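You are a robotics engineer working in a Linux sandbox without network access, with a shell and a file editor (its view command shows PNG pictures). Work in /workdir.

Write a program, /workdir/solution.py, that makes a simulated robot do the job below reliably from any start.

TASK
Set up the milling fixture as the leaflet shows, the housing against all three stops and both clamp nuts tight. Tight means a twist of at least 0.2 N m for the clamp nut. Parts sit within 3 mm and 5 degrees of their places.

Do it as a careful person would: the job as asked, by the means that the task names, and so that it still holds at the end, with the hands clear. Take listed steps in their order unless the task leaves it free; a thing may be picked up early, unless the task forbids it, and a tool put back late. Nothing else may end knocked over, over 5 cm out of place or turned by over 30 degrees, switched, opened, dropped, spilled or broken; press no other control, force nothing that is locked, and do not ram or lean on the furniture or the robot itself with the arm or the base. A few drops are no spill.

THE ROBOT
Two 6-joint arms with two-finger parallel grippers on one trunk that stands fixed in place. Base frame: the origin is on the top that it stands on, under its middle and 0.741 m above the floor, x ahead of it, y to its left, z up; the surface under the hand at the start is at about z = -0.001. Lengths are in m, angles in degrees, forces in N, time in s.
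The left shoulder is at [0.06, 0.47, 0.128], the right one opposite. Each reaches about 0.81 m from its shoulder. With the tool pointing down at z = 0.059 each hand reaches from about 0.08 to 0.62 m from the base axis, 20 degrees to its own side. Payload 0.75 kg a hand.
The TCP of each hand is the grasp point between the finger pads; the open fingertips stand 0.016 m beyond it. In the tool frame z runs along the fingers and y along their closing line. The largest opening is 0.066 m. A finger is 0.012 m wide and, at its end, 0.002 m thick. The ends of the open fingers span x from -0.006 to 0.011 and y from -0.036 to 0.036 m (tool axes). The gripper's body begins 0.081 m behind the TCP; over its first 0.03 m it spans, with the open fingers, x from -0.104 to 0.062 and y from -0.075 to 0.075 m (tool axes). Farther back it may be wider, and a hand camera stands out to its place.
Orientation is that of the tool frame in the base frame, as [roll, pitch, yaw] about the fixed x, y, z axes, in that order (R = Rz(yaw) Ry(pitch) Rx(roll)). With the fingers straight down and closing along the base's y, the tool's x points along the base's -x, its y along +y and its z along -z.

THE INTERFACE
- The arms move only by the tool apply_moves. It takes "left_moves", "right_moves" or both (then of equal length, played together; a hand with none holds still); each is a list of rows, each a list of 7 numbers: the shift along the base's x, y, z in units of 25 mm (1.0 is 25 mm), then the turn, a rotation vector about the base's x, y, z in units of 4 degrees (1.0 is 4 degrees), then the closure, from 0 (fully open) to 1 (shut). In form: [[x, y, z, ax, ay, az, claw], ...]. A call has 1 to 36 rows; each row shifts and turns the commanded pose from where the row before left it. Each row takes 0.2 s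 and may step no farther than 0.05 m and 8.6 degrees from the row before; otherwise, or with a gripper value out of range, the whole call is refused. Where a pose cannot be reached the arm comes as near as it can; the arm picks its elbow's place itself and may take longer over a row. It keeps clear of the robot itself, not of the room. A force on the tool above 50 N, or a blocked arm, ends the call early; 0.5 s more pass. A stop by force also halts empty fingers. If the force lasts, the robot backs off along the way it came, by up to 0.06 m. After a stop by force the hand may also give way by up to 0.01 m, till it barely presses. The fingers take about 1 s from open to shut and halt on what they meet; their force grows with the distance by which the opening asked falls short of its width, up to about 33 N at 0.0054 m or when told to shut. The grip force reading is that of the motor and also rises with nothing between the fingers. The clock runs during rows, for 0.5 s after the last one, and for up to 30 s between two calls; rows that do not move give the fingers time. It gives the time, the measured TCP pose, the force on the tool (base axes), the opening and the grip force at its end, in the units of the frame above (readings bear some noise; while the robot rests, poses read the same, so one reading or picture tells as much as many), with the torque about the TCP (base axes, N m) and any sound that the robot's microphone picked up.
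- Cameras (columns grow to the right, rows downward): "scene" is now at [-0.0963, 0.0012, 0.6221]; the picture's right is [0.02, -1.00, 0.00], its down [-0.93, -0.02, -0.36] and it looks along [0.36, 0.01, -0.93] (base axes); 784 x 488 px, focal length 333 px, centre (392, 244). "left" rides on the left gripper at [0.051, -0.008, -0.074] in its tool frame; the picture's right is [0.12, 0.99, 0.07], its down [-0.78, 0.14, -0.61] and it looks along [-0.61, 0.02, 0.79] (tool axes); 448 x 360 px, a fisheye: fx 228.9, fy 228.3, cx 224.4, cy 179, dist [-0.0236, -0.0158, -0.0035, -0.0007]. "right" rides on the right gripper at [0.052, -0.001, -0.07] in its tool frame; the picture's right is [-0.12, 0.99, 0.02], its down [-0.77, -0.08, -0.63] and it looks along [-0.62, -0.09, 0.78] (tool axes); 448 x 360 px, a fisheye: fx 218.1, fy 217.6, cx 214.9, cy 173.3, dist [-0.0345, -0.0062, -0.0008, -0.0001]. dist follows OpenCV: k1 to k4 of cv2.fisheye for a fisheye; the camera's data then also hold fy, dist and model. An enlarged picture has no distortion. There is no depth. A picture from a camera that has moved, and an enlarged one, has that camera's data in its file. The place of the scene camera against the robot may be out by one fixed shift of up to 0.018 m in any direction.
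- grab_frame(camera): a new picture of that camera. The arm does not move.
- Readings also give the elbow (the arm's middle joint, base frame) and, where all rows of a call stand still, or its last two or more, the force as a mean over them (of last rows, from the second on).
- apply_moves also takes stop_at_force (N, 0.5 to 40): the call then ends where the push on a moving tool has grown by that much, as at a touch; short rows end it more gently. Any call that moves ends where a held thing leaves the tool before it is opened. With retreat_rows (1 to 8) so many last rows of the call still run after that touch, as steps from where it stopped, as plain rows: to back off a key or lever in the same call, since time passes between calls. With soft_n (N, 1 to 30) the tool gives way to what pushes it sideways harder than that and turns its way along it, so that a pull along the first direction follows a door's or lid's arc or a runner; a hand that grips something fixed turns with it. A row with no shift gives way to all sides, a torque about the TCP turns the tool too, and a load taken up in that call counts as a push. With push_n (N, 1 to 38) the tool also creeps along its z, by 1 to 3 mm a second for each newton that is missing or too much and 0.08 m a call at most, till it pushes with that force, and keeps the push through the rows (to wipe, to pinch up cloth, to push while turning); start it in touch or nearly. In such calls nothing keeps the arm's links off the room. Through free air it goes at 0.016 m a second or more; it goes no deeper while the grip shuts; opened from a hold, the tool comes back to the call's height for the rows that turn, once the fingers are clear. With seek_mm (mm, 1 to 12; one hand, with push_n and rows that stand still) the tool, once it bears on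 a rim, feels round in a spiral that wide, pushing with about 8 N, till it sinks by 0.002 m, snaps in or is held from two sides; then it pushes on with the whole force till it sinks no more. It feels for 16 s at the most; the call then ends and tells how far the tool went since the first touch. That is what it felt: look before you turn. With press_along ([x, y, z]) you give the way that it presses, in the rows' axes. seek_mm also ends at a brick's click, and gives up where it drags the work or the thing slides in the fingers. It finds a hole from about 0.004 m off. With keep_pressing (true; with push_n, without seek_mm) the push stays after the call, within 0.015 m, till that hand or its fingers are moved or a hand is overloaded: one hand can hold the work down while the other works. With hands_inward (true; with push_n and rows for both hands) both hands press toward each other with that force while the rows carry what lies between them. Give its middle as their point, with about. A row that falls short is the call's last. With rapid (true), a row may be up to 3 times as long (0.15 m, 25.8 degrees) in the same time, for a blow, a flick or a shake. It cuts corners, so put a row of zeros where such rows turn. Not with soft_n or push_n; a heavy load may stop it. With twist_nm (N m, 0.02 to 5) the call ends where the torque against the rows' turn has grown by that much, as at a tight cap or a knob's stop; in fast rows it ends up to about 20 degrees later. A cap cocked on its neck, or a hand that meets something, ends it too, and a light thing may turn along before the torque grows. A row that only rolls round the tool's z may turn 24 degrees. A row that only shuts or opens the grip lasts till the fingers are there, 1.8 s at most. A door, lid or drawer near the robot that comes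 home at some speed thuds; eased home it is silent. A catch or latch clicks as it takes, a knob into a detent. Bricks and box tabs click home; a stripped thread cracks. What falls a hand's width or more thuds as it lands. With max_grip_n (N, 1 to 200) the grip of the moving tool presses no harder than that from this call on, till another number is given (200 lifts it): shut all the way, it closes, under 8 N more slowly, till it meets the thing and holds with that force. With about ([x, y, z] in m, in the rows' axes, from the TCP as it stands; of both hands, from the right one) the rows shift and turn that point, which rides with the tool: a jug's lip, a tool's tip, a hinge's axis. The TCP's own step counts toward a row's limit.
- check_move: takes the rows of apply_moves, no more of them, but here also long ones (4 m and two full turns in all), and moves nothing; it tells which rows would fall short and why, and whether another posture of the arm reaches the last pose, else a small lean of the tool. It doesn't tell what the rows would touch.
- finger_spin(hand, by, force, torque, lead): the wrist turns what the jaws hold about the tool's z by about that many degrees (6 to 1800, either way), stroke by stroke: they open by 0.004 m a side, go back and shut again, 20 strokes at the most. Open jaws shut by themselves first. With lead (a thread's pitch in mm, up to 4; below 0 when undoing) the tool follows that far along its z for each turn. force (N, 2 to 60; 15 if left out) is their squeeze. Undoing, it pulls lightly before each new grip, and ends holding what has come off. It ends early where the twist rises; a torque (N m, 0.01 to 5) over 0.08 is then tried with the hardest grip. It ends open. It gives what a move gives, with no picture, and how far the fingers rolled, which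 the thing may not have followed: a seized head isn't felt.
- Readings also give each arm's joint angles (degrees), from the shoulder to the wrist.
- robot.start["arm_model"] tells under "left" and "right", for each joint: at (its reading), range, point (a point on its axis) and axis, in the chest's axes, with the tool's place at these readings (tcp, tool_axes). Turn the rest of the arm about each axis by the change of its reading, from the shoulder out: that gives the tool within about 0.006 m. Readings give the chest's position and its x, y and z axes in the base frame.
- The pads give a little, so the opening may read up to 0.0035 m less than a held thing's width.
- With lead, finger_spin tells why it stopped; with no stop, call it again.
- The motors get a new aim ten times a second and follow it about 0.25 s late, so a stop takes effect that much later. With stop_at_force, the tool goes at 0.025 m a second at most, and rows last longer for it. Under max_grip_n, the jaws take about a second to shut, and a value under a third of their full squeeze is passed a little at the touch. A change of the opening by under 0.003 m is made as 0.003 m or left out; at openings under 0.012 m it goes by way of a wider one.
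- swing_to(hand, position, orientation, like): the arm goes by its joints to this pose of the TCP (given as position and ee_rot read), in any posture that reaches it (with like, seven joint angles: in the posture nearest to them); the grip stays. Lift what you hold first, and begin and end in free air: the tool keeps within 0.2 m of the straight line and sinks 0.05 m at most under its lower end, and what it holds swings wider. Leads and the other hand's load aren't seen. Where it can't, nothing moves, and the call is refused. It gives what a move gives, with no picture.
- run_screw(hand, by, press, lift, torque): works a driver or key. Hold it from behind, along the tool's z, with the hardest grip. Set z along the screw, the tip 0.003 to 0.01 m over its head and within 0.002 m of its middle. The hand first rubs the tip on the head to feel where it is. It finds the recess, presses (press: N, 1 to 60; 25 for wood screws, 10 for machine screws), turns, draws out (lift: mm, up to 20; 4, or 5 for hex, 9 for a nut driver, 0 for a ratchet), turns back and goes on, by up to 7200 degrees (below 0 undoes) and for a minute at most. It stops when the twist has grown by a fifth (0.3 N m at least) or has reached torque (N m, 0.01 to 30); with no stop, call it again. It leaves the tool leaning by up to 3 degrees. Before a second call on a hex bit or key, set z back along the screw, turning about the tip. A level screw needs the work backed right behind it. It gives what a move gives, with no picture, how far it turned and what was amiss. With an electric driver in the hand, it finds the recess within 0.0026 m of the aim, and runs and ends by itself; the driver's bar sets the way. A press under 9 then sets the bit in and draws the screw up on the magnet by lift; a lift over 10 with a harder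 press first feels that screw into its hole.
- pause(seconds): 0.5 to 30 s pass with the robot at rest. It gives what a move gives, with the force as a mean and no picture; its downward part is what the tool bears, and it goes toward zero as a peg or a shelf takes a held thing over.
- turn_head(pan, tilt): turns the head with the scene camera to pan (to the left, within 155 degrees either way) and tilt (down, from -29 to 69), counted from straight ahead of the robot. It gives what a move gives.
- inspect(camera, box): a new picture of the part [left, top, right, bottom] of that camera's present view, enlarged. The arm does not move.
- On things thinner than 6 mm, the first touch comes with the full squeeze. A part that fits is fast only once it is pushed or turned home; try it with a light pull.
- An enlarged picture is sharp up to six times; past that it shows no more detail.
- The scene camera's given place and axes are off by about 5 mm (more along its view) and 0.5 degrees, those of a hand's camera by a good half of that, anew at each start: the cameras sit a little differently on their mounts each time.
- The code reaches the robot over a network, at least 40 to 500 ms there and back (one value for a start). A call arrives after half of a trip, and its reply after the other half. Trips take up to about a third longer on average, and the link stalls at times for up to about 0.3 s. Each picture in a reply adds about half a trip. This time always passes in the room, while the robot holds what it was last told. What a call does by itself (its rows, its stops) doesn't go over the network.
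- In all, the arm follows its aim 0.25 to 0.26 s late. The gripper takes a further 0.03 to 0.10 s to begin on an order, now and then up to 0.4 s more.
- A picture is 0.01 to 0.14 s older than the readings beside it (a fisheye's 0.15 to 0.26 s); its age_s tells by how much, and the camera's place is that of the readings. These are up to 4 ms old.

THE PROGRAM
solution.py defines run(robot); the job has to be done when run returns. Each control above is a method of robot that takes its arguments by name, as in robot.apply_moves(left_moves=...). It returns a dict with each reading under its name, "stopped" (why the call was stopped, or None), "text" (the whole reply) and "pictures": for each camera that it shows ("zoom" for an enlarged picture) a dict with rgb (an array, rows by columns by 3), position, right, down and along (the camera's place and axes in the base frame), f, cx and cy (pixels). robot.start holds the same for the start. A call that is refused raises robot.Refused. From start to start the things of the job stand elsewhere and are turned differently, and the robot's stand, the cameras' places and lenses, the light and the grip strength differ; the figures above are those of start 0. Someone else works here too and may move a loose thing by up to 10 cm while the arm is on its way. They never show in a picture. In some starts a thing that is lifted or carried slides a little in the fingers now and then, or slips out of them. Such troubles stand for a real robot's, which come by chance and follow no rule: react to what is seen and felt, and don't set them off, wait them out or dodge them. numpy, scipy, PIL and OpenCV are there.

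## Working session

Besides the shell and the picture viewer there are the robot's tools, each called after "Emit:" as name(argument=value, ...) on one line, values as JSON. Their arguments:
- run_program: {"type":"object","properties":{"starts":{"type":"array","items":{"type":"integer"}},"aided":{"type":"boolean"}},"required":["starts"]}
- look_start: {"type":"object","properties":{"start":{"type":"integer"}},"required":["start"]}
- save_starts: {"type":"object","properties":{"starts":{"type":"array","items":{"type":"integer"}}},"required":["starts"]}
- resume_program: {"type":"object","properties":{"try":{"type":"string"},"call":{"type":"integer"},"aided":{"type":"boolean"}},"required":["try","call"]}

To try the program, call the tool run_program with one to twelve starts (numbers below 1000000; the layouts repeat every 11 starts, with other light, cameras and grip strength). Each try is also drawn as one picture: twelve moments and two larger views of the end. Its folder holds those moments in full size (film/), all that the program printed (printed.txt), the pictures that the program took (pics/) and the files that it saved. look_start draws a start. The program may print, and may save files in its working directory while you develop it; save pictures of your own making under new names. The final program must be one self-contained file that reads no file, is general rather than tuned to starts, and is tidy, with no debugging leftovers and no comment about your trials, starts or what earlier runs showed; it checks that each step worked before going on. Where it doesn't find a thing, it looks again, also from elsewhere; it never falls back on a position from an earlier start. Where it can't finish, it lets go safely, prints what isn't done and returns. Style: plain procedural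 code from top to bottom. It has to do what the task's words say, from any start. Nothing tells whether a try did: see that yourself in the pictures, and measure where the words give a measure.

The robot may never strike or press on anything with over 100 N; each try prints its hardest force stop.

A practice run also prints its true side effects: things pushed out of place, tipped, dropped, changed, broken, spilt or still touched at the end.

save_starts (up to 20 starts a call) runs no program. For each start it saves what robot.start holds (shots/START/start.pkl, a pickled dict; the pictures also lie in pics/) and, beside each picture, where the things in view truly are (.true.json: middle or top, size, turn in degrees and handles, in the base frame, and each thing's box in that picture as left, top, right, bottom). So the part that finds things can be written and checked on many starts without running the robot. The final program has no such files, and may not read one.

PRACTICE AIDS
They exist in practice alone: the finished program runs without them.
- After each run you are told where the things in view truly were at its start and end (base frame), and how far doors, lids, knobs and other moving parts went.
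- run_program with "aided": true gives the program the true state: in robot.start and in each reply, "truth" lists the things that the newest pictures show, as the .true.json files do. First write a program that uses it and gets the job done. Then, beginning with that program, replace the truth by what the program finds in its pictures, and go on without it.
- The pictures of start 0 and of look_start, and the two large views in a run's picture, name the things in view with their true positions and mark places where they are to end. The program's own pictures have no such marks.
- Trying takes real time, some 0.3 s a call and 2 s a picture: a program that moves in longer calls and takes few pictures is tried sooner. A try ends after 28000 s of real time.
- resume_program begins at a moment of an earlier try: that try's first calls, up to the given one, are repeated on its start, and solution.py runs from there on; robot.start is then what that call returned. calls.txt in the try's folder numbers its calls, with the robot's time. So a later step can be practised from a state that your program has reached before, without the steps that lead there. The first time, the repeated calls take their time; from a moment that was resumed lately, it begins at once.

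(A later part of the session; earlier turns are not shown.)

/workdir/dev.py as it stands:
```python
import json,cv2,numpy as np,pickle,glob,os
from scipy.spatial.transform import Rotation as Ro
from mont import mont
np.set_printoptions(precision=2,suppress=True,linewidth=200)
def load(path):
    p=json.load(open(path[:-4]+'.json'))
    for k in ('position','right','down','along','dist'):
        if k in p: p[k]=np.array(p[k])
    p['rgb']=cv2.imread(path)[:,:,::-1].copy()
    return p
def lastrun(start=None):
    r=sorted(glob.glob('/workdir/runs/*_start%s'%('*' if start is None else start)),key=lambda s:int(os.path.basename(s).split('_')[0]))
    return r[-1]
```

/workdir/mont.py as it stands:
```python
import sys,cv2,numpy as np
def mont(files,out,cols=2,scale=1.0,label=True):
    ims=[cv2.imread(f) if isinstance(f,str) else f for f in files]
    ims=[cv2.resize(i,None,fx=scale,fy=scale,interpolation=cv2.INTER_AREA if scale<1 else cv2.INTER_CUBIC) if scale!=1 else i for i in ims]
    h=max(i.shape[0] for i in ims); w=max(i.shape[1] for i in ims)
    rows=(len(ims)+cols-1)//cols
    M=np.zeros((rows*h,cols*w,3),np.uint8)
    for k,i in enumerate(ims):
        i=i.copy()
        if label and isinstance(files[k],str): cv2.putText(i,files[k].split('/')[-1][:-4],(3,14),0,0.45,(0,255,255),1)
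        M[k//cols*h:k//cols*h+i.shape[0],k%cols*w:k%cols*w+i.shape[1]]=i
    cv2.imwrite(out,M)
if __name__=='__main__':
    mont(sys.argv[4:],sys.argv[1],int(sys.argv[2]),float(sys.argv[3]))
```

Emit:
run_program(starts=[7])

```text
start 7: the program ran to its end; ended at 43 s after 54 calls; force stops 0; side effects: none; picture: runs/006_start7/film.png
truly, at the start (base frame, m): fixture plate middle [0.193, -0.095, 0.035], turned -90.0 degrees; rest pad middle [0.342, 0.198, 0.013], turned -14.0 degrees; rest pad middle [0.178, 0.245, 0.013], turned 45.0 degrees; rest pad middle [0.195, 0.2, 0.013], turned 0.0 degrees; stop pin middle [0.359, 0.153, 0.02], turned -19.0 degrees; stop pin middle [0.323, -0.364, 0.02], turned 107.0 degrees; stop pin middle [0.161, 0.29, 0.02], turned 120.0 degrees; heel post middle [0.325, 0.243, 0.028], turned -64.0 degrees; heel post middle [0.317, -0.411, 0.028], turned 65.0 degrees; setting block middle [0.308, -0.478, 0.021], turned 82.0 degrees; bearing housing middle [0.143, -0.316, 0.009], turned -63.0 degrees; strap clamp middle [-0.005, -0.21, 0.0], turned -63.0 degrees; strap clamp middle [0.185, -0.518, 0.0], turned -85.0 degrees; clamp nut middle [0.052, 0.187, 0.002], turned -54.0 degrees; clamp nut middle [0.116, 0.099, 0.002], turned -62.0 degrees; heel block middle [0.315, -0.431, 0.004], turned -98.0 degrees
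truly, at the end (base frame, m): fixture plate middle [0.193, -0.095, 0.035], turned -90.0 degrees; rest pad middle [0.342, 0.198, 0.013], turned -14.0 degrees; rest pad middle [0.178, 0.245, 0.013], turned 45.0 degrees; rest pad middle [0.195, 0.2, 0.013], turned 0.0 degrees; stop pin middle [0.359, 0.153, 0.02], turned -19.0 degrees; stop pin middle [0.323, -0.364, 0.02], turned 107.0 degrees; stop pin middle [0.161, 0.29, 0.02], turned 120.0 degrees; heel post middle [0.325, 0.243, 0.028], turned -64.0 degrees; heel post middle [0.317, -0.411, 0.028], turned 65.0 degrees; setting block middle [0.308, -0.478, 0.021], turned 82.0 degrees; bearing housing middle [0.143, -0.316, 0.009], turned -63.0 degrees; strap clamp middle [-0.005, -0.21, 0.0], turned -63.0 degrees; strap clamp middle [0.185, -0.518, 0.0], turned -85.0 degrees; clamp nut middle [0.052, 0.187, 0.002], turned -54.0 degrees; clamp nut middle [0.116, 0.099, 0.002], turned -62.0 degrees; leaflet middle [0.504, -0.158, 0.121], turned -91.0 degrees
, 71.6, 68.5] [] 0.53
[0, -1.0, 0] t 28.8 err [ 0.  -0.4 -3.3] [-178.7, -0.6, 179.7] F [0.1, 2.9, -0.6] [68.3, 5.6, 0.0, 104.2, 0.2, 71.6, 68.5] [] 0.35
[0, -1.0, 0] t 29.5 err [-0.2 -0.5 -4. ] [-178.6, -0.7, 179.7] F [0.3, 4.1, 0.3] [68.3, 5.6, 0.0, 104.3, 0.2, 71.6, 68.5] [] 0.37
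[0, -1.0, 0] t 30.3 err [-0.8 -0.1 -3.9] [-178.5, -0.7, 179.7] F [1.2, 3.1, -0.3] [68.3, 5.5, 0.0, 104.5, 0.2, 71.6, 68.5] [] 0.39
[0, 0, 1.0] t 31.1 err [-0.8 -0.1 -4.9] [-178.5, -0.7, 179.7] F [2.5, 3.8, 0.0] [68.3, 5.5, 0.0, 104.5, 0.2, 71.6, 68.5] [] 0.39
[0, 0, 1.0] t 31.9 err [-0.9 -0.4 -5.9] [-178.4, -0.7, 179.7] F [0.2, 3.0, 0.1] [68.3, 5.5, 0.0, 104.5, 0.2, 71.7, 68.5] [] 0.38
[0, 0, 1.0] t 32.6 err [-0.8 -0.8 -6.1] [-178.4, -0.8, 179.7] F [1.0, 2.8, -0.4] [68.3, 5.4, 0.0, 104.5, 0.2, 71.9, 68.5] [] 0.36
[0, 0, 1.0] t 33.4 err [-1.  -1.3 -7.1] [-178.3, -0.8, 179.7] F [1.9, 2.1, -0.2] [68.3, 5.4, 0.0, 104.5, 0.2, 72.0, 68.5] [] 0.5
[0, 0, 1.0] t 34.2 err [-1.2 -1.7 -7.5] [-178.2, -0.8, 179.7] F [1.4, 2.6, -0.9] [68.3, 5.2, 0.0, 104.5, 0.2, 72.2, 68.5] [] 0.35
[0, 0, 1.0] t 35.0 err [-1.5 -2.4 -7.6] [-178.2, -0.8, 179.7] F [0.6, 1.8, -1.3] [68.3, 5.1, 0.0, 104.5, 0.2, 72.3, 68.5] [] 0.38
[0, 0, 1.0] t 35.8 err [-1.9 -3.6 -8.4] [-177.9, -1.0, 179.7] F [0.6, 0.0, -0.8] [68.3, 5.1, 0.0, 104.5, 0.2, 72.7, 68.5] [] 0.36
[0, 0, 1.0] t 36.5 err [-2.  -3.7 -9.4] [-177.9, -1.0, 179.7] F [-0.3, 0.0, -1.7] [68.3, 5.1, 0.0, 104.5, 0.2, 72.8, 68.5] [] 0.36
[0, 0, -1.0] t 37.3 err [-2.  -3.7 -8.4] [-177.9, -1.0, 179.7] F [-0.4, 0.3, -2.6] [68.3, 5.1, 0.0, 104.5, 0.2, 72.8, 68.5] [] 0.38
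[0, 0, -1.0] t 38.1 err [-2.  -3.7 -7.4] [-177.9, -1.0, 179.7] F [0.4, -0.8, -0.9] [68.3, 5.1, 0.0, 104.5, 0.2, 72.7, 68.5] [] 0.35
[0, 0, -1.0] t 38.9 err [-1.7 -3.1 -6.4] [-178.1, -0.9, 179.7] F [-1.1, 0.6, -0.9] [68.3, 5.1, 0.0, 104.5, 0.2, 72.6, 68.5] [] 0.52
[0, 0, -1.0] t 39.7 err [-1.5 -2.4 -5.5] [-178.3, -0.8, 179.7] F [1.7, 1.8, -0.8] [68.3, 5.1, 0.0, 104.5, 0.2, 72.3, 68.5] [] 0.37
[0, 0, -1.0] t 40.5 err [-1.2 -1.7 -4.4] [-178.4, -0.7, 179.7] F [0.4, 1.1, -0.3] [68.3, 5.1, 0.0, 104.5, 0.2, 72.1, 68.5] [] 0.35
[0, 0, -1.0] t 41.2 err [-1.1 -1.  -3.4] [-178.6, -0.7, 179.7] F [0.3, 2.1, 0.7] [68.3, 5.1, 0.0, 104.5, 0.2, 71.9, 68.5] [] 0.34
[0, 0, -1.0] t 42.0 err [-0.9 -0.5 -2.4] [-178.8, -0.6, 179.7] F [0.3, 2.0, 0.5] [68.3, 5.1, 0.0, 104.5, 0.2, 71.8, 68.5] [] 0.35
[0, 0, -1.0] t 42.8 err [-0.6 -0.3 -1.7] [-178.9, -0.6, 179.7] F [0.4, 2.4, 0.5] [68.3, 5.1, 0.0, 104.6, 0.2, 71.6, 68.5] [] 0.35
```

```bash
cd /workdir && R=$(ls -d runs/* | tail -1); cut -c1-600 $R/printed.txt; ls $R/pics; python3 mont.py v/a.png 3 1 $R/pics/00[1-9]*.png
```

```text
/workdir/runs/006_start7 True
[-100, 300, -180] t 2.6 err [ 0.3 -7.1 -1.9] [-178.6, -0.7, 179.8] F [-1.0, -3.7, -1.1] [67.8, 4.3, 0.0, 105.7, 0.2, 71.7, 67.9] [] 1.2
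t: 2.6
left_position: [0.3936, 0.4696, 0.2016]
left_ee_rot: [179.9, -1.3, 179.8]
left_ft_force: [-1.2, -0.3, -0.6]
left_torque: [0.0, -0.07, -0.02]
left_grip_width: 0.0659
left_finger_force: 0.1
left_joint angles: [0.1, -3.8, 0.0, 99.5, -0.1, 85.6, -0.1]
left_elbow: [0.1001, 0.4701, 0.4311]
right_position: [0.1949, -0.1383, 0.1208]
right_ee_rot: [-178.6, -0.7, 179.8]
right_ft_force: [-1.0, -3.7, -1.1]
right_torque: [-0.04, 0.01, 0.04]
right_grip_width: 0.0659
right_finger_force: 0.0
right_joint angles: [67.8, 4.3, 0.0, 105.7, 0.2, 71.7, 67.9]
right_elbow: [0.0909, -0.394, 0.4229]
right joints allow a turn about the tool's z of: [100.0, -240.0]
chest position: [0.0001, -0.0001, 0.1281]
chest axes: [[1.0, 0.0, 0.0], [0.0, 1.0, 0.0], [0.0, 0.0, 1.0]]
head pan, tilt: [-4.1, 68.5]
[0, 0, 0] t 3.4 err [ 0.6 -6.7 -2. ] [-178.6, -0.7, 179.8] F [-1.2, -3.8, -0.5] [67.8, 4.4, 0.0, 105.6, 0.2, 71.6, 67.9] [] 0.36
[0, 0, 0] t 4.9 err [ 0.6 -6.7 -2. ] [-178.6, -0.7, 179.8] F [-1.4, -3.8, -0.4] [67.8, 4.4, 0.0, 105.6, 0.2, 71.6, 67.9] [] 0.67
0.37544798851013184 0.45 times; it has an f, cx and cy of its own {'position': array([ 0.1, -0.1,  0.2]), 'right': array([0.1, 1. , 0. ]), 'down': array([ 0.8, -0.1,  0.6]), 'along': array([ 0.6, -0.1, -0.8]), 'f': 104.4, 'cx': 223.8, 'cy': 223.8, 'age_s': 0.214, 'rgb': (448, 448, 3)} ['stopped', 'text', '0.45 times; it has an f, cx and cy of its own', 'pictures']
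{'position': array([ 0.1, -0.1,  0.2]), 'right': array([0.1, 1. , 0. ]), 'down': array([ 0.8, -0.1,  0.6]), 'along': array([ 0.6, -0.1, -0.8]), 'f': 338.9, 'cx': 220.2, 'cy': 342.4, 'age_s': 0.211, 'rgb': (448, 448, 3)}
[1.0, 0, 0] t 6.1 err [-0.2 -6.1 -3.3] [-178.6, -0.7, 179.8] F [-1.5, -3.2, -1.2] [67.8, 4.5, 0.0, 105.6, 0.2, 71.5, 67.9] [] 0.4
[1.0, 0, 0] t 6.9 err [-1.1 -4.8 -3.1] [-178.6, -0.7, 179.8] F [-1.2, -4.2, -2.0] [67.8, 4.7, 0.0, 105.3, 0.2, 71.5, 67.9] [] 0.39
[1.0, 0, 0] t 7.6 err [-2.1 -4.8 -3.1] [-178.6, -0.7, 179.8] F [-0.7, -2.2, 0.1] [67.8, 4.7, 0.0, 105.3, 0.2, 71.5, 67.9] [] 0.38
[1.0, 0, 0] t 8.4 err [-3.1 -4.8 -3.1] [-178.6, -0.7, 179.8] F [-1.5, -2.2, -0.7] [67.8, 4.7, 0.0, 105.3, 0.2, 71.5, 67.9] [] 0.38
[1.0, 0, 0] t 9.2 err [-4.1 -4.8 -3.1] [-178.6, -0.7, 179.9] F [-1.4, -2.9, -0.9] [67.8, 4.7, 0.0, 105.3, 0.2, 71.5, 67.8] [] 0.35
[1.0, 0, 0] t 10.0 err [-3.9 -4.8 -3.1] [-178.6, -0.7, 179.9] F [-0.9, -3.8, -0.8] [67.7, 4.8, 0.0, 105.3, 0.2, 71.5, 67.7] [] 0.35
[1.0, 0, 0] t 10.7 err [-3.9 -5.  -3.1] [-178.7, -0.7, 179.9] F [-2.1, -2.9, 0.3] [67.5, 4.8, 0.0, 105.2, 0.2, 71.5, 67.5] [] 0.36
[1.0, 0, 0] t 11.5 err [-3.8 -3.2 -3.1] [-178.7, -0.7, 179.9] F [-1.0, -2.9, -1.2] [67.4, 5.1, 0.0, 104.8, 0.2, 71.5, 67.4] [] 0.49
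[-1.0, 0, 0] t 12.3 err [-2.7 -3.2 -3.1] [-178.7, -0.7, 179.9] F [-1.5, -1.9, -0.2] [67.4, 5.1, 0.0, 104.8, 0.2, 71.5, 67.4] [] 0.36
[-1.0, 0, 0] t 13.1 err [-1.7 -3.2 -3.1] [-178.7, -0.7, 179.9] F [-0.1, -2.1, -1.3] [67.4, 5.1, 0.0, 104.8, 0.2, 71.5, 67.4] [] 0.36
[-1.0, 0, 0] t 13.8 err [-0.7 -3.2 -3.1] [-178.7, -0.7, 179.9] F [-0.7, -1.2, -0.2] [67.4, 5.1, 0.0, 104.8, 0.2, 71.5, 67.4] [] 0.36
[-1.0, 0, 0] t 14.6 err [ 0.3 -3.2 -3.1] [-178.7, -0.7, 179.8] F [0.3, -0.9, 0.4] [67.4, 5.1, 0.0, 104.8, 0.2, 71.5, 67.5] [] 0.37
[-1.0, 0, 0] t 15.4 err [ 1.3 -3.2 -3.1] [-178.7, -0.7, 179.7] F [0.4, -0.2, 0.1] [67.4, 5.1, 0.0, 104.8, 0.2, 71.5, 67.7] [] 0.35
[-1.0, 0, 0] t 16.2 err [ 1.1 -2.9 -3.2] [-178.7, -0.6, 179.6] F [0.8, 1.4, -0.5] [67.6, 5.1, 0.0, 104.8, 0.2, 71.5, 67.9] [] 0.36
[-1.0, 0, 0] t 17.0 err [ 1.8 -2.7 -3.2] [-178.7, -0.6, 179.6] F [0.3, 1.0, 0.8] [67.7, 5.1, 0.0, 104.8, 0.2, 71.5, 68.0] [] 0.5
[-1.0, 0, 0] t 17.7 err [ 1.4 -2.2 -3.2] [-178.7, -0.6, 179.7] F [1.9, 1.5, 0.5] [67.9, 5.1, 0.0, 104.8, 0.2, 71.5, 68.1] [] 0.35
[0, 1.0, 0] t 18.5 err [ 1.1 -2.9 -3.3] [-178.8, -0.6, 179.7] F [1.3, 1.0, -0.1] [68.0, 5.1, 0.0, 104.8, 0.2, 71.5, 68.2] [] 0.35
[0, 1.0, 0] t 19.3 err [ 1.1 -3.9 -3.3] [-178.8, -0.6, 179.7] F [0.5, -0.9, 0.7] [68.0, 5.1, 0.0, 104.8, 0.2, 71.5, 68.2] [] 0.35
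[0, 1.0, 0] t 20.1 err [ 1.1 -4.9 -3.3] [-178.8, -0.6, 179.7] F [0.0, -1.3, -0.4] [68.0, 5.1, 0.0, 104.8, 0.2, 71.5, 68.2] [] 0.34
[0, 1.0, 0] t 20.8 err [ 1.  -6.  -3.2] [-178.7, -0.6, 179.6] F [-0.2, -2.4, 0.4] [68.0, 5.1, 0.0, 104.8, 0.2, 71.5, 68.2] [] 0.34
[0, 1.0, 0] t 21.6 err [ 0.7 -5.9 -3.2] [-178.7, -0.6, 179.7] F [-1.1, -3.4, 0.2] [68.1, 5.3, 0.0, 104.6, 0.2, 71.6, 68.3] [] 0.35
[0, 1.0, 0] t 22.5 err [ 0.2 -6.1 -3.3] [-178.7, -0.6, 179.7] F [-0.9, -2.9, -0.8] [68.2, 5.4, 0.0, 104.5, 0.2, 71.6, 68.4] [] 0.56
[0, 1.0, 0] t 23.3 err [ 0.2 -6.8 -3.3] [-178.7, -0.6, 179.7] F [-1.1, -3.4, -0.8] [68.2, 5.4, 0.0, 104.4, 0.2, 71.6, 68.5] [] 0.37
[0, 1.0, 0] t 24.1 err [ 0.  -6.4 -3.3] [-178.7, -0.6, 179.7] F [-0.9, -2.9, -1.2] [68.3, 5.6, 0.0, 104.2, 0.2, 71.6, 68.5] [] 0.37
[0, -1.0, 0] t 24.9 err [ 0.  -5.4 -3.3] [-178.7, -0.6, 179.7] F [-1.2, -3.2, -0.5] [68.3, 5.6, 0.0, 104.2, 0.2, 71.6, 68.5] [] 0.35
[0, -1.0, 0] t 25.6 err [-0.1 -4.8 -3.3] [-178.6, -0.7, 179.7] F [-0.3, -2.7, -0.6] [68.3, 5.6, 0.0, 104.2, 0.2, 71.8, 68.5] [] 0.36
[0, -1.0, 0] t 26.4 err [-0.1 -3.7 -3.3] [-178.6, -0.7, 179.7] F [-1.2, -1.7, -0.9] [68.3, 5.6, 0.0, 104.2, 0.2, 71.7, 68.5] [] 0.36
[0, -1.0, 0] t 27.2 err [ 0.  -2.5 -3.3] [-178.7, -0.6, 179.7] F [0.3, -0.7, -1.1] [68.3, 5.6, 0.0, 104.2, 0.2, 71.7, 68.5] [] 0.36
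[0, -1.0, 0] t 28.0 err [ 0.  -1.4 -3.3] [-178.7, -0.6, 179.7] F [0.1, 1.8, 0.5] [68.3, 5.6, 0.0, 104.2, 0.2, 71.6, 68.5] [] 0.53
[0, -1.0, 0] t 28.8 err [ 0.  -0.4 -3.3] [-178.7, -0.6, 179.7] F [0.1, 2.9, -0.6] [68.3, 5.6, 0.0, 104.2, 0.2, 71.6, 68.5] [] 0.35
[0, -1.0, 0] t 29.5 err [-0.2 -0.5 -4. ] [-178.6, -0.7, 179.7] F [0.3, 4.1, 0.3] [68.3, 5.6, 0.0, 104.3, 0.2, 71.6, 68.5] [] 0.37
[0, -1.0, 0] t 30.3 err [-0.8 -0.1 -3.9] [-178.5, -0.7, 179.7] F [1.2, 3.1, -0.3] [68.3, 5.5, 0.0, 104.5, 0.2, 71.6, 68.5] [] 0.39
[0, 0, 1.0] t 31.1 err [-0.8 -0.1 -4.9] [-178.5, -0.7, 179.7] F [2.5, 3.8, 0.0] [68.3, 5.5, 0.0, 104.5, 0.2, 71.6, 68.5] [] 0.39
[0, 0, 1.0] t 31.9 err [-0.9 -0.4 -5.9] [-178.4, -0.7, 179.7] F [0.2, 3.0, 0.1] [68.3, 5.5, 0.0, 104.5, 0.2, 71.7, 68.5] [] 0.38
[0, 0, 1.0] t 32.6 err [-0.8 -0.8 -6.1] [-178.4, -0.8, 179.7] F [1.0, 2.8, -0.4] [68.3, 5.4, 0.0, 104.5, 0.2, 71.9, 68.5] [] 0.36
[0, 0, 1.0] t 33.4 err [-1.  -1.3 -7.1] [-178.3, -0.8, 179.7] F [1.9, 2.1, -0.2] [68.3, 5.4, 0.0, 104.5, 0.2, 72.0, 68.5] [] 0.5
[0, 0, 1.0] t 34.2 err [-1.2 -1.7 -7.5] [-178.2, -0.8, 179.7] F [1.4, 2.6, -0.9] [68.3, 5.2, 0.0, 104.5, 0.2, 72.2, 68.5] [] 0.35
[0, 0, 1.0] t 35.0 err [-1.5 -2.4 -7.6] [-178.2, -0.8, 179.7] F [0.6, 1.8, -1.3] [68.3, 5.1, 0.0, 104.5, 0.2, 72.3, 68.5] [] 0.38
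[0, 0, 1.0] t 35.8 err [-1.9 -3.6 -8.4] [-177.9, -1.0, 179.7] F [0.6, 0.0, -0.8] [68.3, 5.1, 0.0, 104.5, 0.2, 72.7, 68.5] [] 0.36
[0, 0, 1.0] t 36.5 err [-2.  -3.7 -9.4] [-177.9, -1.0, 179.7] F [-0.3, 0.0, -1.7] [68.3, 5.1, 0.0, 104.5, 0.2, 72.8, 68.5] [] 0.36
[0, 0, -1.0] t 37.3 err [-2.  -3.7 -8.4] [-177.9, -1.0, 179.7] F [-0.4, 0.3, -2.6] [68.3, 5.1, 0.0, 104.5, 0.2, 72.8, 68.5] [] 0.38
[0, 0, -1.0] t 38.1 err [-2.  -3.7 -7.4] [-177.9, -1.0, 179.7] F [0.4, -0.8, -0.9] [68.3, 5.1, 0.0, 104.5, 0.2, 72.7, 68.5] [] 0.35
[0, 0, -1.0] t 38.9 err [-1.7 -3.1 -6.4] [-178.1, -0.9, 179.7] F [-1.1, 0.6, -0.9] [68.3, 5.1, 0.0, 104.5, 0.2, 72.6, 68.5] [] 0.52
[0, 0, -1.0] t 39.7 err [-1.5 -2.4 -5.5] [-178.3, -0.8, 179.7] F [1.7, 1.8, -0.8] [68.3, 5.1, 0.0, 104.5, 0.2, 72.3, 68.5] [] 0.37
[0, 0, -1.0] t 40.5 err [-1.2 -1.7 -4.4] [-178.4, -0.7, 179.7] F [0.4, 1.1, -0.3] [68.3, 5.1, 0.0, 104.5, 0.2, 72.1, 68.5] [] 0.35
[0, 0, -1.0] t 41.2 err [-1.1 -1.  -3.4] [-178.6, -0.7, 179.7] F [0.3, 2.1, 0.7] [68.3, 5.1, 0.0, 104.5, 0.2, 71.9, 68.5] [] 0.34
[0, 0, -1.0] t 42.0 err [-0.9 -0.5 -2.4] [-178.8, -0.6, 179.7] F [0.3, 2.0, 0.5] [68.3, 5.1, 0.0, 104.5, 0.2, 71.8, 68.5] [] 0.35
[0, 0, -1.0] t 42.8 err [-0.6 -0.3 -1.7] [-178.9, -0.6, 179.7] F [0.4, 2.4, 0.5] [68.3, 5.1, 0.0, 104.6, 0.2, 71.6, 68.5] [] 0.35
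000_left.json
000_left.png
000_right.json
000_right.png
000_scene.json
000_scene.png
004_right.json
004_right.png
006_zoom.json
006_zoom.png
007_zoom.json
007_zoom.png
```

View /workdir/v/a.png

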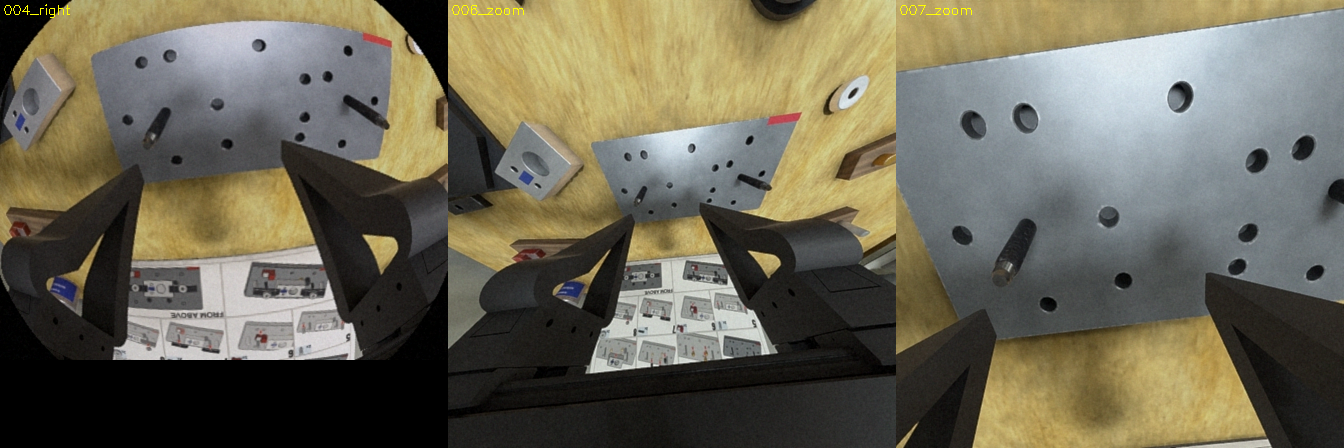

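```bash
cd /workdir && for f in runs/006_start7/pics/00[467]*.json; do cat $f; echo; done
```

```text
{"position": [0.1445, -0.133, 0.1919], "right": [0.1466, 0.9885, 0.0371], "down": [0.7994, -0.1405, 0.5842], "along": [0.5828, -0.056, -0.8107], "f": 231.3, "cx": 222.6, "cy": 185.7, "fy": 230.7, "dist": [-0.0539, 0.0018, -0.0045, -0.0001], "model": "fisheye", "age_s": 0.194}
{"position": [0.1445, -0.133, 0.1919], "right": [0.1466, 0.9885, 0.0371], "down": [0.7994, -0.1405, 0.5842], "along": [0.5828, -0.056, -0.8107], "f": 104.4, "cx": 223.8, "cy": 223.8, "age_s": 0.214}
{"position": [0.1445, -0.133, 0.1919], "right": [0.1466, 0.9885, 0.0371], "down": [0.7994, -0.1405, 0.5842], "along": [0.5828, -0.056, -0.8107], "f": 338.9, "cx": 220.2, "cy": 342.4, "age_s": 0.211}
```

```bash
cd /workdir
cat > k0.py <<'EOF'
import numpy as np, cv2, pickle
from scipy.spatial.transform import Rotation as Ro
np.set_printoptions(precision=2,suppress=True,linewidth=200)
D=np.pi/180
def rz(a): c,s=np.cos(a*D),np.sin(a*D); return np.array([[c,-s,0],[s,c,0],[0,0,1.]])
def ry(a): c,s=np.cos(a*D),np.sin(a*D); return np.array([[c,0,s],[0,1.,0],[-s,0,c]])
def rx(a): c,s=np.cos(a*D),np.sin(a*D); return np.array([[1.,0,0],[0,c,-s],[0,s,c]])
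def pose(p=(0,0,0),R=np.eye(3)):
    T=np.eye(4);T[:3,:3]=R;T[:3,3]=p;return T
def fk(a,q):
    R1=rz(q[0]);Rf=R1@ry(q[1]+q[2])
    w=a['S']+a['L'][0]*(R1@ry(q[1]))[:,2]+a['L'][1]*Rf[:,2]
    R=Rf@rz(q[3])@ry(q[4])@rz(q[5])
    return pose(w+a['L'][2]*R[:,2],R)
def ik(a,T):
    L=a['L'];w=T[:3,3]-L[2]*T[:3,2]-a['S'];d=np.linalg.norm(w)
    q1=np.arctan2(w[1],w[0])/D
    q3=np.arccos(np.clip((d*d-L[0]**2-L[1]**2)/(2*L[0]*L[1]),-1,1))
    q2=(np.arctan2(np.hypot(*w[:2]),w[2])-np.arctan2(L[1]*np.sin(q3),L[0]+L[1]*np.cos(q3)))/D;q3/=D
    M=(rz(q1)@ry(q2+q3)).T@T[:3,:3]
    return np.array([q1,q2,q3,np.arctan2(M[1,2],M[0,2])/D,np.arccos(np.clip(M[2,2],-1,1))/D,np.arctan2(M[2,1],-M[2,0])/D])
def readpose(r,h): return pose(np.array(r[h+'_position'])*1000,Ro.from_euler('xyz',r[h+'_ee_rot'],degrees=True).as_matrix())
def make_arm(s,h,robot=None):
    m=s['arm_model'][h];P=np.array(m['point'])*1000
    a=dict(h=h,robot=robot,S=P[1]+np.array(s['chest position'])*1000,L=[np.linalg.norm(P[3]-P[1]),np.linalg.norm(P[5]-P[3]),np.linalg.norm(np.array(m['tcp'])*1000-P[5])],claw=0.)
    a['r']=s;a['T']=readpose(s,h);a['cmd']=a['T'].copy()
    return a
def play(a,Ts,**k):
    rows=[]
    for T in Ts:
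        c=a['cmd'];rows.append([*((T[:3,3]-c[:3,3])/25),*(Ro.from_matrix(T[:3,:3]@c[:3,:3].T).as_rotvec()/D/4),a['claw']]);a['cmd']=T
    for i in range(0,len(rows),36):
        r=a['robot'].apply_moves(**{a['h']+'_moves':[[float(x) for x in row] for row in rows[i:i+36]]},**k)
        if r['stopped']: print('STOP',r['stopped'])
    a['r']=r;a['T']=readpose(r,a['h']);return r
def path(a,T):
    q0,q1=ik(a,a['cmd']),ik(a,T)
    cy=lambda T:np.array([np.hypot(*(T[:2,3]-a['S'][:2])),np.arctan2(*(T[:2,3]-a['S'][:2])[::-1]),T[2,3]])
    c0,c1=cy(a['cmd']),cy(T)
    for n in range(1,200):
        Ts=[a['cmd']]
        for t in np.arange(1,n+1)/n:
            c=c0+(c1-c0)*t
            Ts.append(pose([a['S'][0]+c[0]*np.cos(c[1]),a['S'][1]+c[0]*np.sin(c[1]),c[2]],fk(a,q0+(q1-q0)*t)[:3,:3]))
        if all(np.linalg.norm(A[:3,3]-B[:3,3])<40 and Ro.from_matrix(A[:3,:3]@B[:3,:3].T).magnitude()<8.3*D for A,B in zip(Ts,Ts[1:])): return Ts[1:]
def go(a,T): return play(a,path(a,T))
def down(p,yaw,tilt=0): return pose(p,rz(yaw)@ry(180-tilt))
EOF
cat > solution.py <<'EOF'
import sys; sys.path.insert(0,'/workdir')
from k0 import *
def run(robot):
    log=[]
    for h,sg in (('right',-1),('left',1)):
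        a=make_arm(robot.start,h,robot)
        for p in ([200,sg*300,130],[200,-sg*40,130]):
            go(a,down(p,-sg*60))
            q0=ik(a,a['cmd'])
            for x in (2,1,0,-.5,-1,-1.5,-2,-1,0,.5,1,1.5,2,0):
                play(a,[fk(a,q0+x*np.array([1,1,-1,1,1,1]))])
                log.append((h,'ramp',ik(a,a['cmd']),ik(a,a['T']),a['r']))
            for n,amp,hold in ((8,1.6,1),(8,-1.6,1),(16,1.6,1),(16,-1.6,1),(8,1.6,2),(8,-1.6,2)):
                w=np.array([.6,.8,-1,1,.3,.3])
                Ts=[fk(a,q0+w*amp*(-1)**k*(1-.6*k/n)) for k in range(n) for _ in range(hold)]+[fk(a,q0)]
                play(a,Ts)
                log.append((h,'dith',ik(a,a['cmd']),ik(a,a['T']),a['r']))
        go(a,down([300,sg*450,250],0))
    pickle.dump(log,open('log.pkl','wb'))
EOF
```

```text
(no output)
```

Emit:
run_program(starts=[7])

```text
start 7: the program ran to its end; ended at 145 s after 86 calls; force stops 0; side effects: none; picture: runs/007_start7/film.png
truly, at the start (base frame, m): fixture plate middle [0.193, -0.095, 0.035], turned -90.0 degrees; rest pad middle [0.342, 0.198, 0.013], turned -14.0 degrees; rest pad middle [0.178, 0.245, 0.013], turned 45.0 degrees; rest pad middle [0.195, 0.2, 0.013], turned 0.0 degrees; stop pin middle [0.359, 0.153, 0.02], turned -19.0 degrees; stop pin middle [0.323, -0.364, 0.02], turned 107.0 degrees; stop pin middle [0.161, 0.29, 0.02], turned 120.0 degrees; heel post middle [0.325, 0.243, 0.028], turned -64.0 degrees; heel post middle [0.317, -0.411, 0.028], turned 65.0 degrees; setting block middle [0.308, -0.478, 0.021], turned 82.0 degrees; bearing housing middle [0.143, -0.316, 0.009], turned -63.0 degrees; strap clamp middle [-0.005, -0.21, 0.0], turned -63.0 degrees; strap clamp middle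 [0.185, -0.518, 0.0], turned -85.0 degrees; clamp nut middle [0.052, 0.187, 0.002], turned -54.0 degrees; clamp nut middle [0.116, 0.099, 0.002], turned -62.0 degrees; heel block middle [0.315, -0.431, 0.004], turned -98.0 degrees
truly, at the end (base frame, m): fixture plate middle [0.193, -0.095, 0.035], turned -90.0 degrees; rest pad middle [0.342, 0.198, 0.013], turned -14.0 degrees; rest pad middle [0.178, 0.245, 0.013], turned 45.0 degrees; rest pad middle [0.195, 0.2, 0.013], turned 0.0 degrees; stop pin middle [0.359, 0.153, 0.02], turned -19.0 degrees; stop pin middle [0.323, -0.364, 0.02], turned 107.0 degrees; stop pin middle [0.161, 0.29, 0.02], turned 120.0 degrees; heel post middle [0.325, 0.243, 0.028], turned -64.0 degrees; heel post middle [0.317, -0.411, 0.028], turned 65.0 degrees; setting block middle [0.308, -0.478, 0.021], turned 82.0 degrees; bearing housing middle [0.143, -0.316, 0.009], turned -63.0 degrees; strap clamp middle [-0.005, -0.21, 0.0], turned -63.0 degrees; strap clamp middle [0.185, -0.518, 0.0], turned -85.0 degrees; clamp nut middle [0.052, 0.187, 0.002], turned -54.0 degrees; clamp nut middle [0.116, 0.099, 0.002], turned -62.0 degrees; heel block middle [0.315, -0.431, 0.004], turned -98.0 degrees
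```

```bash
cd /workdir && python3 - <<'EOF'
from dev import *
L=pickle.load(open(lastrun()+'/log.pkl','rb'))
for i,(h,k,qc,q,r) in enumerate(L):
    if i%20==0: print(h,qc,r[h+'_joint angles'])
    if i<40 or i%20 in (0,5,6,11,12) or k=='dith': print(k,q-qc)
EOF
```

```text
right [ 52.56  -9.98 118.96   2.    73.02  -7.44] [51.8, -22.0, 0.0, 131.0, 2.0, 73.4, -8.4]
ramp [-0.73 -0.86  0.81 -0.    0.33 -0.8 ]
ramp [ 0.01 -0.12 -0.29  0.51  0.64 -0.14]
ramp [-0.04 -0.19 -0.23  0.43  0.39 -0.07]
ramp [ 0.12  0.13 -0.37  0.54  0.55  0.01]
ramp [-0.07 -0.11 -0.2   0.45  0.3  -0.28]
ramp [-0.09  0.26 -0.46  0.57  0.5  -0.27]
ramp [-0.27 -0.09 -0.16  0.57  0.43 -0.46]
ramp [-0.71 -0.82  0.82  0.12  0.03 -0.51]
ramp [-0.81 -0.82  0.81  0.15  0.34 -0.86]
ramp [-0.6  -0.96  0.96  0.12  0.21 -0.7 ]
ramp [-0.69 -0.69  0.84  0.07  0.13 -0.72]
ramp [-0.52 -0.89  0.93  0.07 -0.01 -0.59]
ramp [-0.41 -0.69  0.77  0.12  0.21 -0.42]
ramp [-0.02 -0.1  -0.22  0.61  0.52 -0.12]
dith [-0.39 -0.41  0.32  0.4   0.26 -0.12]
dith [-0.36 -0.51  0.38  0.52  0.22 -0.43]
dith [-0.43 -0.35  0.41  0.15  0.27 -0.58]
dith [-0.33 -0.26  0.26  0.63  0.1  -0.33]
dith [-0.64 -0.6   0.58  0.13  0.44 -0.78]
dith [-0.21 -0.05  0.02  0.4   0.2  -0.54]
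right [76.66 50.45 39.78  2.   91.77 16.66] [76.4, 38.8, 0.0, 52.8, 1.9, 90.9, 16.3]
ramp [-0.19 -0.43  1.91 -0.13 -1.01 -0.28]
ramp [ 0.15  0.61  0.78  0.2  -0.34  0.05]
ramp [ 0.2   1.43  0.54  0.21 -0.37  0.09]
ramp [ 0.08  1.39  0.53  0.14 -0.4  -0.12]
ramp [ 0.16  1.12  1.    0.19 -0.61 -0.21]
ramp [ 0.13  1.37  0.65  0.16 -0.52 -0.01]
ramp [ 0.1   1.35  0.61  0.36 -0.42 -0.22]
ramp [-0.3   0.36  1.39 -0.41 -0.62 -0.05]
ramp [-0.48 -0.05  1.34 -0.09 -0.43 -0.28]
ramp [-0.43 -0.35  1.64 -0.34 -0.79 -0.23]
ramp [-0.48 -0.38  1.75 -0.15 -0.74 -0.69]
ramp [-0.22 -0.37  1.75 -0.58 -0.75 -0.13]
ramp [-0.41 -0.18  1.46 -0.33 -0.45 -0.2 ]
ramp [ 0.18  1.54  0.53 -0.1  -0.49  0.28]
dith [-0.17  0.69  1.35 -0.11 -0.47 -0.37]
dith [-0.1   0.56  0.92  0.22 -1.02 -0.1 ]
dith [-0.12  0.54  1.21 -0.28 -0.85 -0.01]
dith [-0.08  0.53  1.04  0.06 -0.55 -0.08]
dith [-0.22 -0.11  2.27 -0.21 -1.38 -0.12]
dith [-0.03  0.59  1.18 -0.01 -0.63 -0.14]
left [-48.53  -9.98 118.97   2.    73.01  11.47] [48.4, -22.2, 0.0, 130.8, -1.6, 73.4, -11.9]
ramp [ 0.12 -0.93  0.6  -0.47  0.38  0.38]
ramp [ 0.95 -0.24 -0.6  -0.11  0.94  0.78]
ramp [ 1.07 -0.22 -0.77 -0.22  0.97  0.93]
ramp [ 0.36 -1.06  0.61 -0.46  0.28  0.55]
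ramp [ 0.35 -0.94  0.41 -0.59  0.49  0.54]
dith [ 0.38 -0.83  0.24 -0.47  0.37  0.43]
dith [ 0.58 -0.76  0.16 -0.12  0.52  0.52]
dith [ 0.41 -0.61 -0.05 -0.47  0.44  0.56]
dith [ 0.45 -0.76  0.   -0.16  0.48  0.6 ]
dith [ 0.59 -0.81  0.1  -0.57  0.5   0.77]
dith [ 0.6  -0.31 -0.15 -0.02  0.35  0.3 ]
left [-72.66  50.42  39.84   2.    91.74 -12.66] [72.6, 38.6, 0.0, 52.5, -1.9, 91.2, 12.6]
ramp [ 0.06 -0.58  1.41 -0.05 -0.55 -0.  ]
ramp [ 0.21  1.28  0.28  0.61 -0.22  0.04]
ramp [ 0.38  1.2   0.43  0.33 -0.34  0.24]
ramp [-0.2  -0.49  1.68  0.13 -0.87 -0.09]
ramp [-0.19 -0.73  1.87  0.09 -1.03 -0.07]
dith [ 0.03  0.88  0.75  0.04 -0.58  0.03]
dith [ 0.04  0.62  1.29  0.18 -0.62  0.14]
dith [ 0.1   0.64  0.87  0.21 -0.32 -0.  ]
dith [ 0.09  0.72 -0.17  0.26  0.03 -0.01]
dith [-0.09  0.66  1.15 -0.11 -0.6   0.02]
dith [ 0.28  0.44  1.07  0.45 -0.87  0.07]
```

```bash
cd /workdir && cat >> k0.py <<'EOF'
def campose(p): return pose(np.array(p['position'])*1000,np.column_stack([p['right'],p['down'],p['along']]))
def fish(p,X):
    r=np.hypot(X[:,0],X[:,1])+1e-9;t=np.arctan2(r,X[:,2]);k=p['dist']
    td=t*(1+k[0]*t**2+k[1]*t**4+k[2]*t**6+k[3]*t**8)
    return np.column_stack([p['cx']+p['f']*td*X[:,0]/r,p['cy']+p['fy']*td*X[:,1]/r])
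def tf(T,X): return np.asarray(X,float)@T[:3,:3].T+T[:3,3]
def hand_zoom(a,P,m=15):
    s=a['robot'].start;p=s['pictures'][a['h']]
    C=a['T']@np.linalg.inv(readpose(s,a['h']))@campose(p)
    uv=fish(p,tf(np.linalg.inv(C),P))
    lo=np.clip(uv.min(0)-m,0,[440,350]);hi=np.clip(uv.max(0)+m,8,[448,360])
    return a['robot'].inspect(camera=a['h'],box=[int(x) for x in (*lo,*hi)])['pictures']['zoom']
EOF
cat > solution.py <<'EOF'
import sys; sys.path.insert(0,'/workdir')
from k0 import *
def run(robot):
    log=[];rng=np.random.default_rng(0)
    pl=[t for t in robot.start['truth'] if t['name']=='fixture plate'][0]
    c=np.array(pl['centre'])*1000;c[2]=15
    P=c+np.array([[x,y,0] for x in(-70,70) for y in(-130,0,130)])
    A={h:make_arm(robot.start,h,robot) for h in('left','right')}
    for h,sg in (('right',-1),('left',1)):
        a=A[h];go(a,down(a['cmd'][:3,3]+[-30,0,40],0));go(a,down([300,sg*450,250],0))
    for h,sg in (('right',-1),('left',1)):
        a=A[h];n=0
        mount=np.linalg.inv(readpose(robot.start,h))@campose(robot.start['pictures'][h])
        while n<40:
            p=np.array([rng.uniform(90,300),sg*rng.uniform(-80,300),rng.uniform(115,170)])
            az=np.arctan2(p[1]-a['S'][1],p[0]-a['S'][0])/D
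            T=down(p,az+rng.uniform(-150,150),rng.choice([0,0,0,20,-20]))
            q=ik(a,T);X=tf(np.linalg.inv(T@mount),[c])[0]
            if q[2]<25 or abs(q[5])>165 or X[2]/np.linalg.norm(X)<.8 or X[1]/X[2]>.1 or np.hypot(*p[:2])<200: continue
            go(a,T);play(a,[T]);n+=1
            log.append((h,a['r'],a['cmd'],hand_zoom(a,P)))
        go(a,down([300,sg*450,250],0))
    pickle.dump((robot.start,log),open('log.pkl','wb'))
EOF
```

```text
(no output)
```

Emit:
run_program(starts=[7,4,10], aided=true)

```text
start 7: the program ran to its end; ended at 341 s after 246 calls; force stops 0; side effects: none; picture: runs/008_start7/film.png
truly, at the start (base frame, m): fixture plate middle [0.193, -0.095, 0.035], turned -90.0 degrees; rest pad middle [0.342, 0.198, 0.013], turned -14.0 degrees; rest pad middle [0.178, 0.245, 0.013], turned 45.0 degrees; rest pad middle [0.195, 0.2, 0.013], turned 0.0 degrees; stop pin middle [0.359, 0.153, 0.02], turned -19.0 degrees; stop pin middle [0.323, -0.364, 0.02], turned 107.0 degrees; stop pin middle [0.161, 0.29, 0.02], turned 120.0 degrees; heel post middle [0.325, 0.243, 0.028], turned -64.0 degrees; heel post middle [0.317, -0.411, 0.028], turned 65.0 degrees; setting block middle [0.308, -0.478, 0.021], turned 82.0 degrees; bearing housing middle [0.143, -0.316, 0.009], turned -63.0 degrees; strap clamp middle [-0.005, -0.21, 0.0], turned -63.0 degrees; strap clamp middle [0.185, -0.518, 0.0], turned -85.0 degrees; clamp nut middle [0.052, 0.187, 0.002], turned -54.0 degrees; clamp nut middle [0.116, 0.099, 0.002], turned -62.0 degrees; heel block middle [0.315, -0.431, 0.004], turned -98.0 degrees
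truly, at the end (base frame, m): fixture plate middle [0.193, -0.095, 0.035], turned -90.0 degrees; rest pad middle [0.342, 0.198, 0.013], turned -14.0 degrees; rest pad middle [0.178, 0.245, 0.013], turned 45.0 degrees; rest pad middle [0.195, 0.2, 0.013], turned 0.0 degrees; stop pin middle [0.359, 0.153, 0.02], turned -19.0 degrees; stop pin middle [0.323, -0.364, 0.02], turned 107.0 degrees; stop pin middle [0.161, 0.29, 0.02], turned 120.0 degrees; heel post middle [0.325, 0.243, 0.028], turned -64.0 degrees; heel post middle [0.317, -0.411, 0.028], turned 65.0 degrees; setting block middle [0.308, -0.478, 0.021], turned 82.0 degrees; bearing housing middle [0.143, -0.316, 0.009], turned -63.0 degrees; strap clamp middle [-0.005, -0.21, 0.0], turned -63.0 degrees; strap clamp middle [0.185, -0.518, 0.0], turned -85.0 degrees; clamp nut middle [0.052, 0.187, 0.002], turned -54.0 degrees; clamp nut middle [0.116, 0.099, 0.002], turned -62.0 degrees; heel block middle [0.315, -0.431, 0.004], turned -98.0 degrees

start 4: the program ran to its end; ended at 332 s after 246 calls; force stops 0; side effects: none; picture: runs/008_start4/film.png
truly, at the start (base frame, m): fixture plate middle [0.201, 0.024, 0.039], turned -89.0 degrees; rest pad middle [0.166, 0.323, 0.017], turned 16.0 degrees; rest pad middle [0.169, 0.277, 0.017], turned -39.0 degrees; rest pad middle [0.172, 0.23, 0.017], turned 39.0 degrees; stop pin middle [0.306, -0.14, 0.024], turned -2.0 degrees; stop pin middle [0.306, -0.186, 0.024], turned -20.0 degrees; stop pin middle [0.302, 0.335, 0.024], turned 51.0 degrees; heel post middle [0.301, 0.242, 0.031], turned 88.0 degrees; heel post middle [0.302, 0.288, 0.031], turned 37.0 degrees; setting block middle [0.307, -0.252, 0.025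], turned 90.0 degrees; bearing housing middle [0.186, -0.242, 0.013], turned -59.0 degrees; strap clamp middle [0.009, -0.196, 0.005], turned -84.0 degrees; strap clamp middle [0.085, -0.224, 0.005], turned -98.0 degrees; clamp nut middle [0.033, 0.267, 0.006], turned -80.0 degrees; clamp nut middle [0.027, 0.173, 0.006], turned -53.0 degrees; leaflet middle [0.493, 0.078, 0.133], turned -96.0 degrees
truly, at the end (base frame, m): fixture plate middle [0.201, 0.024, 0.039], turned -89.0 degrees; rest pad middle [0.166, 0.323, 0.017], turned 16.0 degrees; rest pad middle [0.169, 0.277, 0.017], turned -39.0 degrees; rest pad middle [0.172, 0.23, 0.017], turned 39.0 degrees; stop pin middle [0.306, -0.14, 0.024], turned -2.0 degrees; stop pin middle [0.306, -0.186, 0.024], turned -20.0 degrees; stop pin middle [0.302, 0.335, 0.024], turned 51.0 degrees; heel post middle [0.301, 0.242, 0.031], turned 88.0 degrees; heel post middle [0.302, 0.288, 0.031], turned 37.0 degrees; setting block middle [0.307, -0.252, 0.025], turned 90.0 degrees; bearing housing middle [0.186, -0.242, 0.013], turned -59.0 degrees; strap clamp middle [0.009, -0.196, 0.005], turned -84.0 degrees; strap clamp middle [0.085, -0.224, 0.005], turned -98.0 degrees; clamp nut middle [0.033, 0.267, 0.006], turned -80.0 degrees; clamp nut middle [0.027, 0.173, 0.006], turned -53.0 degrees; stop block middle [0.302, 0.288, 0.008], turned -91.0 degrees

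start 10: the program ran to its end; ended at 485 s after 246 calls; force stops 0; side effects: none; picture: runs/008_start10/film.png
truly, at the start (base frame, m): fixture plate middle [0.186, 0.007, 0.038], turned -84.0 degrees; rest pad middle [0.199, 0.319, 0.014], turned 22.0 degrees; rest pad middle [0.204, 0.266, 0.014], turned -56.0 degrees; rest pad middle [0.208, 0.213, 0.014], turned -10.0 degrees; stop pin middle [0.303, 0.255, 0.021], turned -115.0 degrees; stop pin middle [0.308, 0.202, 0.021], turned -76.0 degrees; stop pin middle [0.313, 0.149, 0.021], turned -87.0 degrees; heel post middle [0.35, -0.209, 0.03], turned -38.0 degrees; heel post middle [0.354, -0.262, 0.03], turned -29.0 degrees; setting block middle [0.36, -0.337, 0.022], turned 95.0 degrees; bearing housing middle [0.264, -0.282, 0.009], turned -100.0 degrees; strap clamp middle [0.02, -0.241, -0.001], turned -103.0 degrees; strap clamp middle [0.251, -0.404, -0.001], turned -89.0 degrees; clamp nut middle [0.07, 0.271, 0.001], turned -93.0 degrees; clamp nut middle [-0.041, 0.179, 0.001], turned -99.0 degrees; leaflet middle [0.505, -0.001, 0.117], turned -86.0 degrees
truly, at the end (base frame, m): fixture plate middle [0.186, 0.007, 0.038], turned -84.0 degrees; rest pad middle [0.199, 0.319, 0.014], turned 22.0 degrees; rest pad middle [0.204, 0.266, 0.014], turned -56.0 degrees; rest pad middle [0.208, 0.213, 0.014], turned -10.0 degrees; stop pin middle [0.303, 0.255, 0.021], turned -115.0 degrees; stop pin middle [0.308, 0.202, 0.021], turned -76.0 degrees; stop pin middle [0.313, 0.149, 0.021], turned -87.0 degrees; heel post middle [0.35, -0.209, 0.03], turned -38.0 degrees; heel post middle [0.354, -0.262, 0.03], turned -29.0 degrees; setting block middle [0.36,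 -0.337, 0.022], turned 95.0 degrees; bearing housing middle [0.264, -0.282, 0.009], turned -100.0 degrees; strap clamp middle [0.02, -0.241, -0.001], turned -103.0 degrees; strap clamp middle [0.251, -0.404, -0.001], turned -89.0 degrees; clamp nut middle [0.07, 0.271, 0.001], turned -93.0 degrees; clamp nut middle [-0.041, 0.179, 0.001], turned -99.0 degrees; heel block middle [0.356, -0.284, 0.004], turned -85.0 degrees
```

```bash
cd /workdir && R=$(ls -d runs/* | tail -1); python3 mont.py v/a.png 6 0.55 $(ls $R/pics/*zoom.png | awk 'NR%4==0' | head -18)
```

```text
(no output)
```

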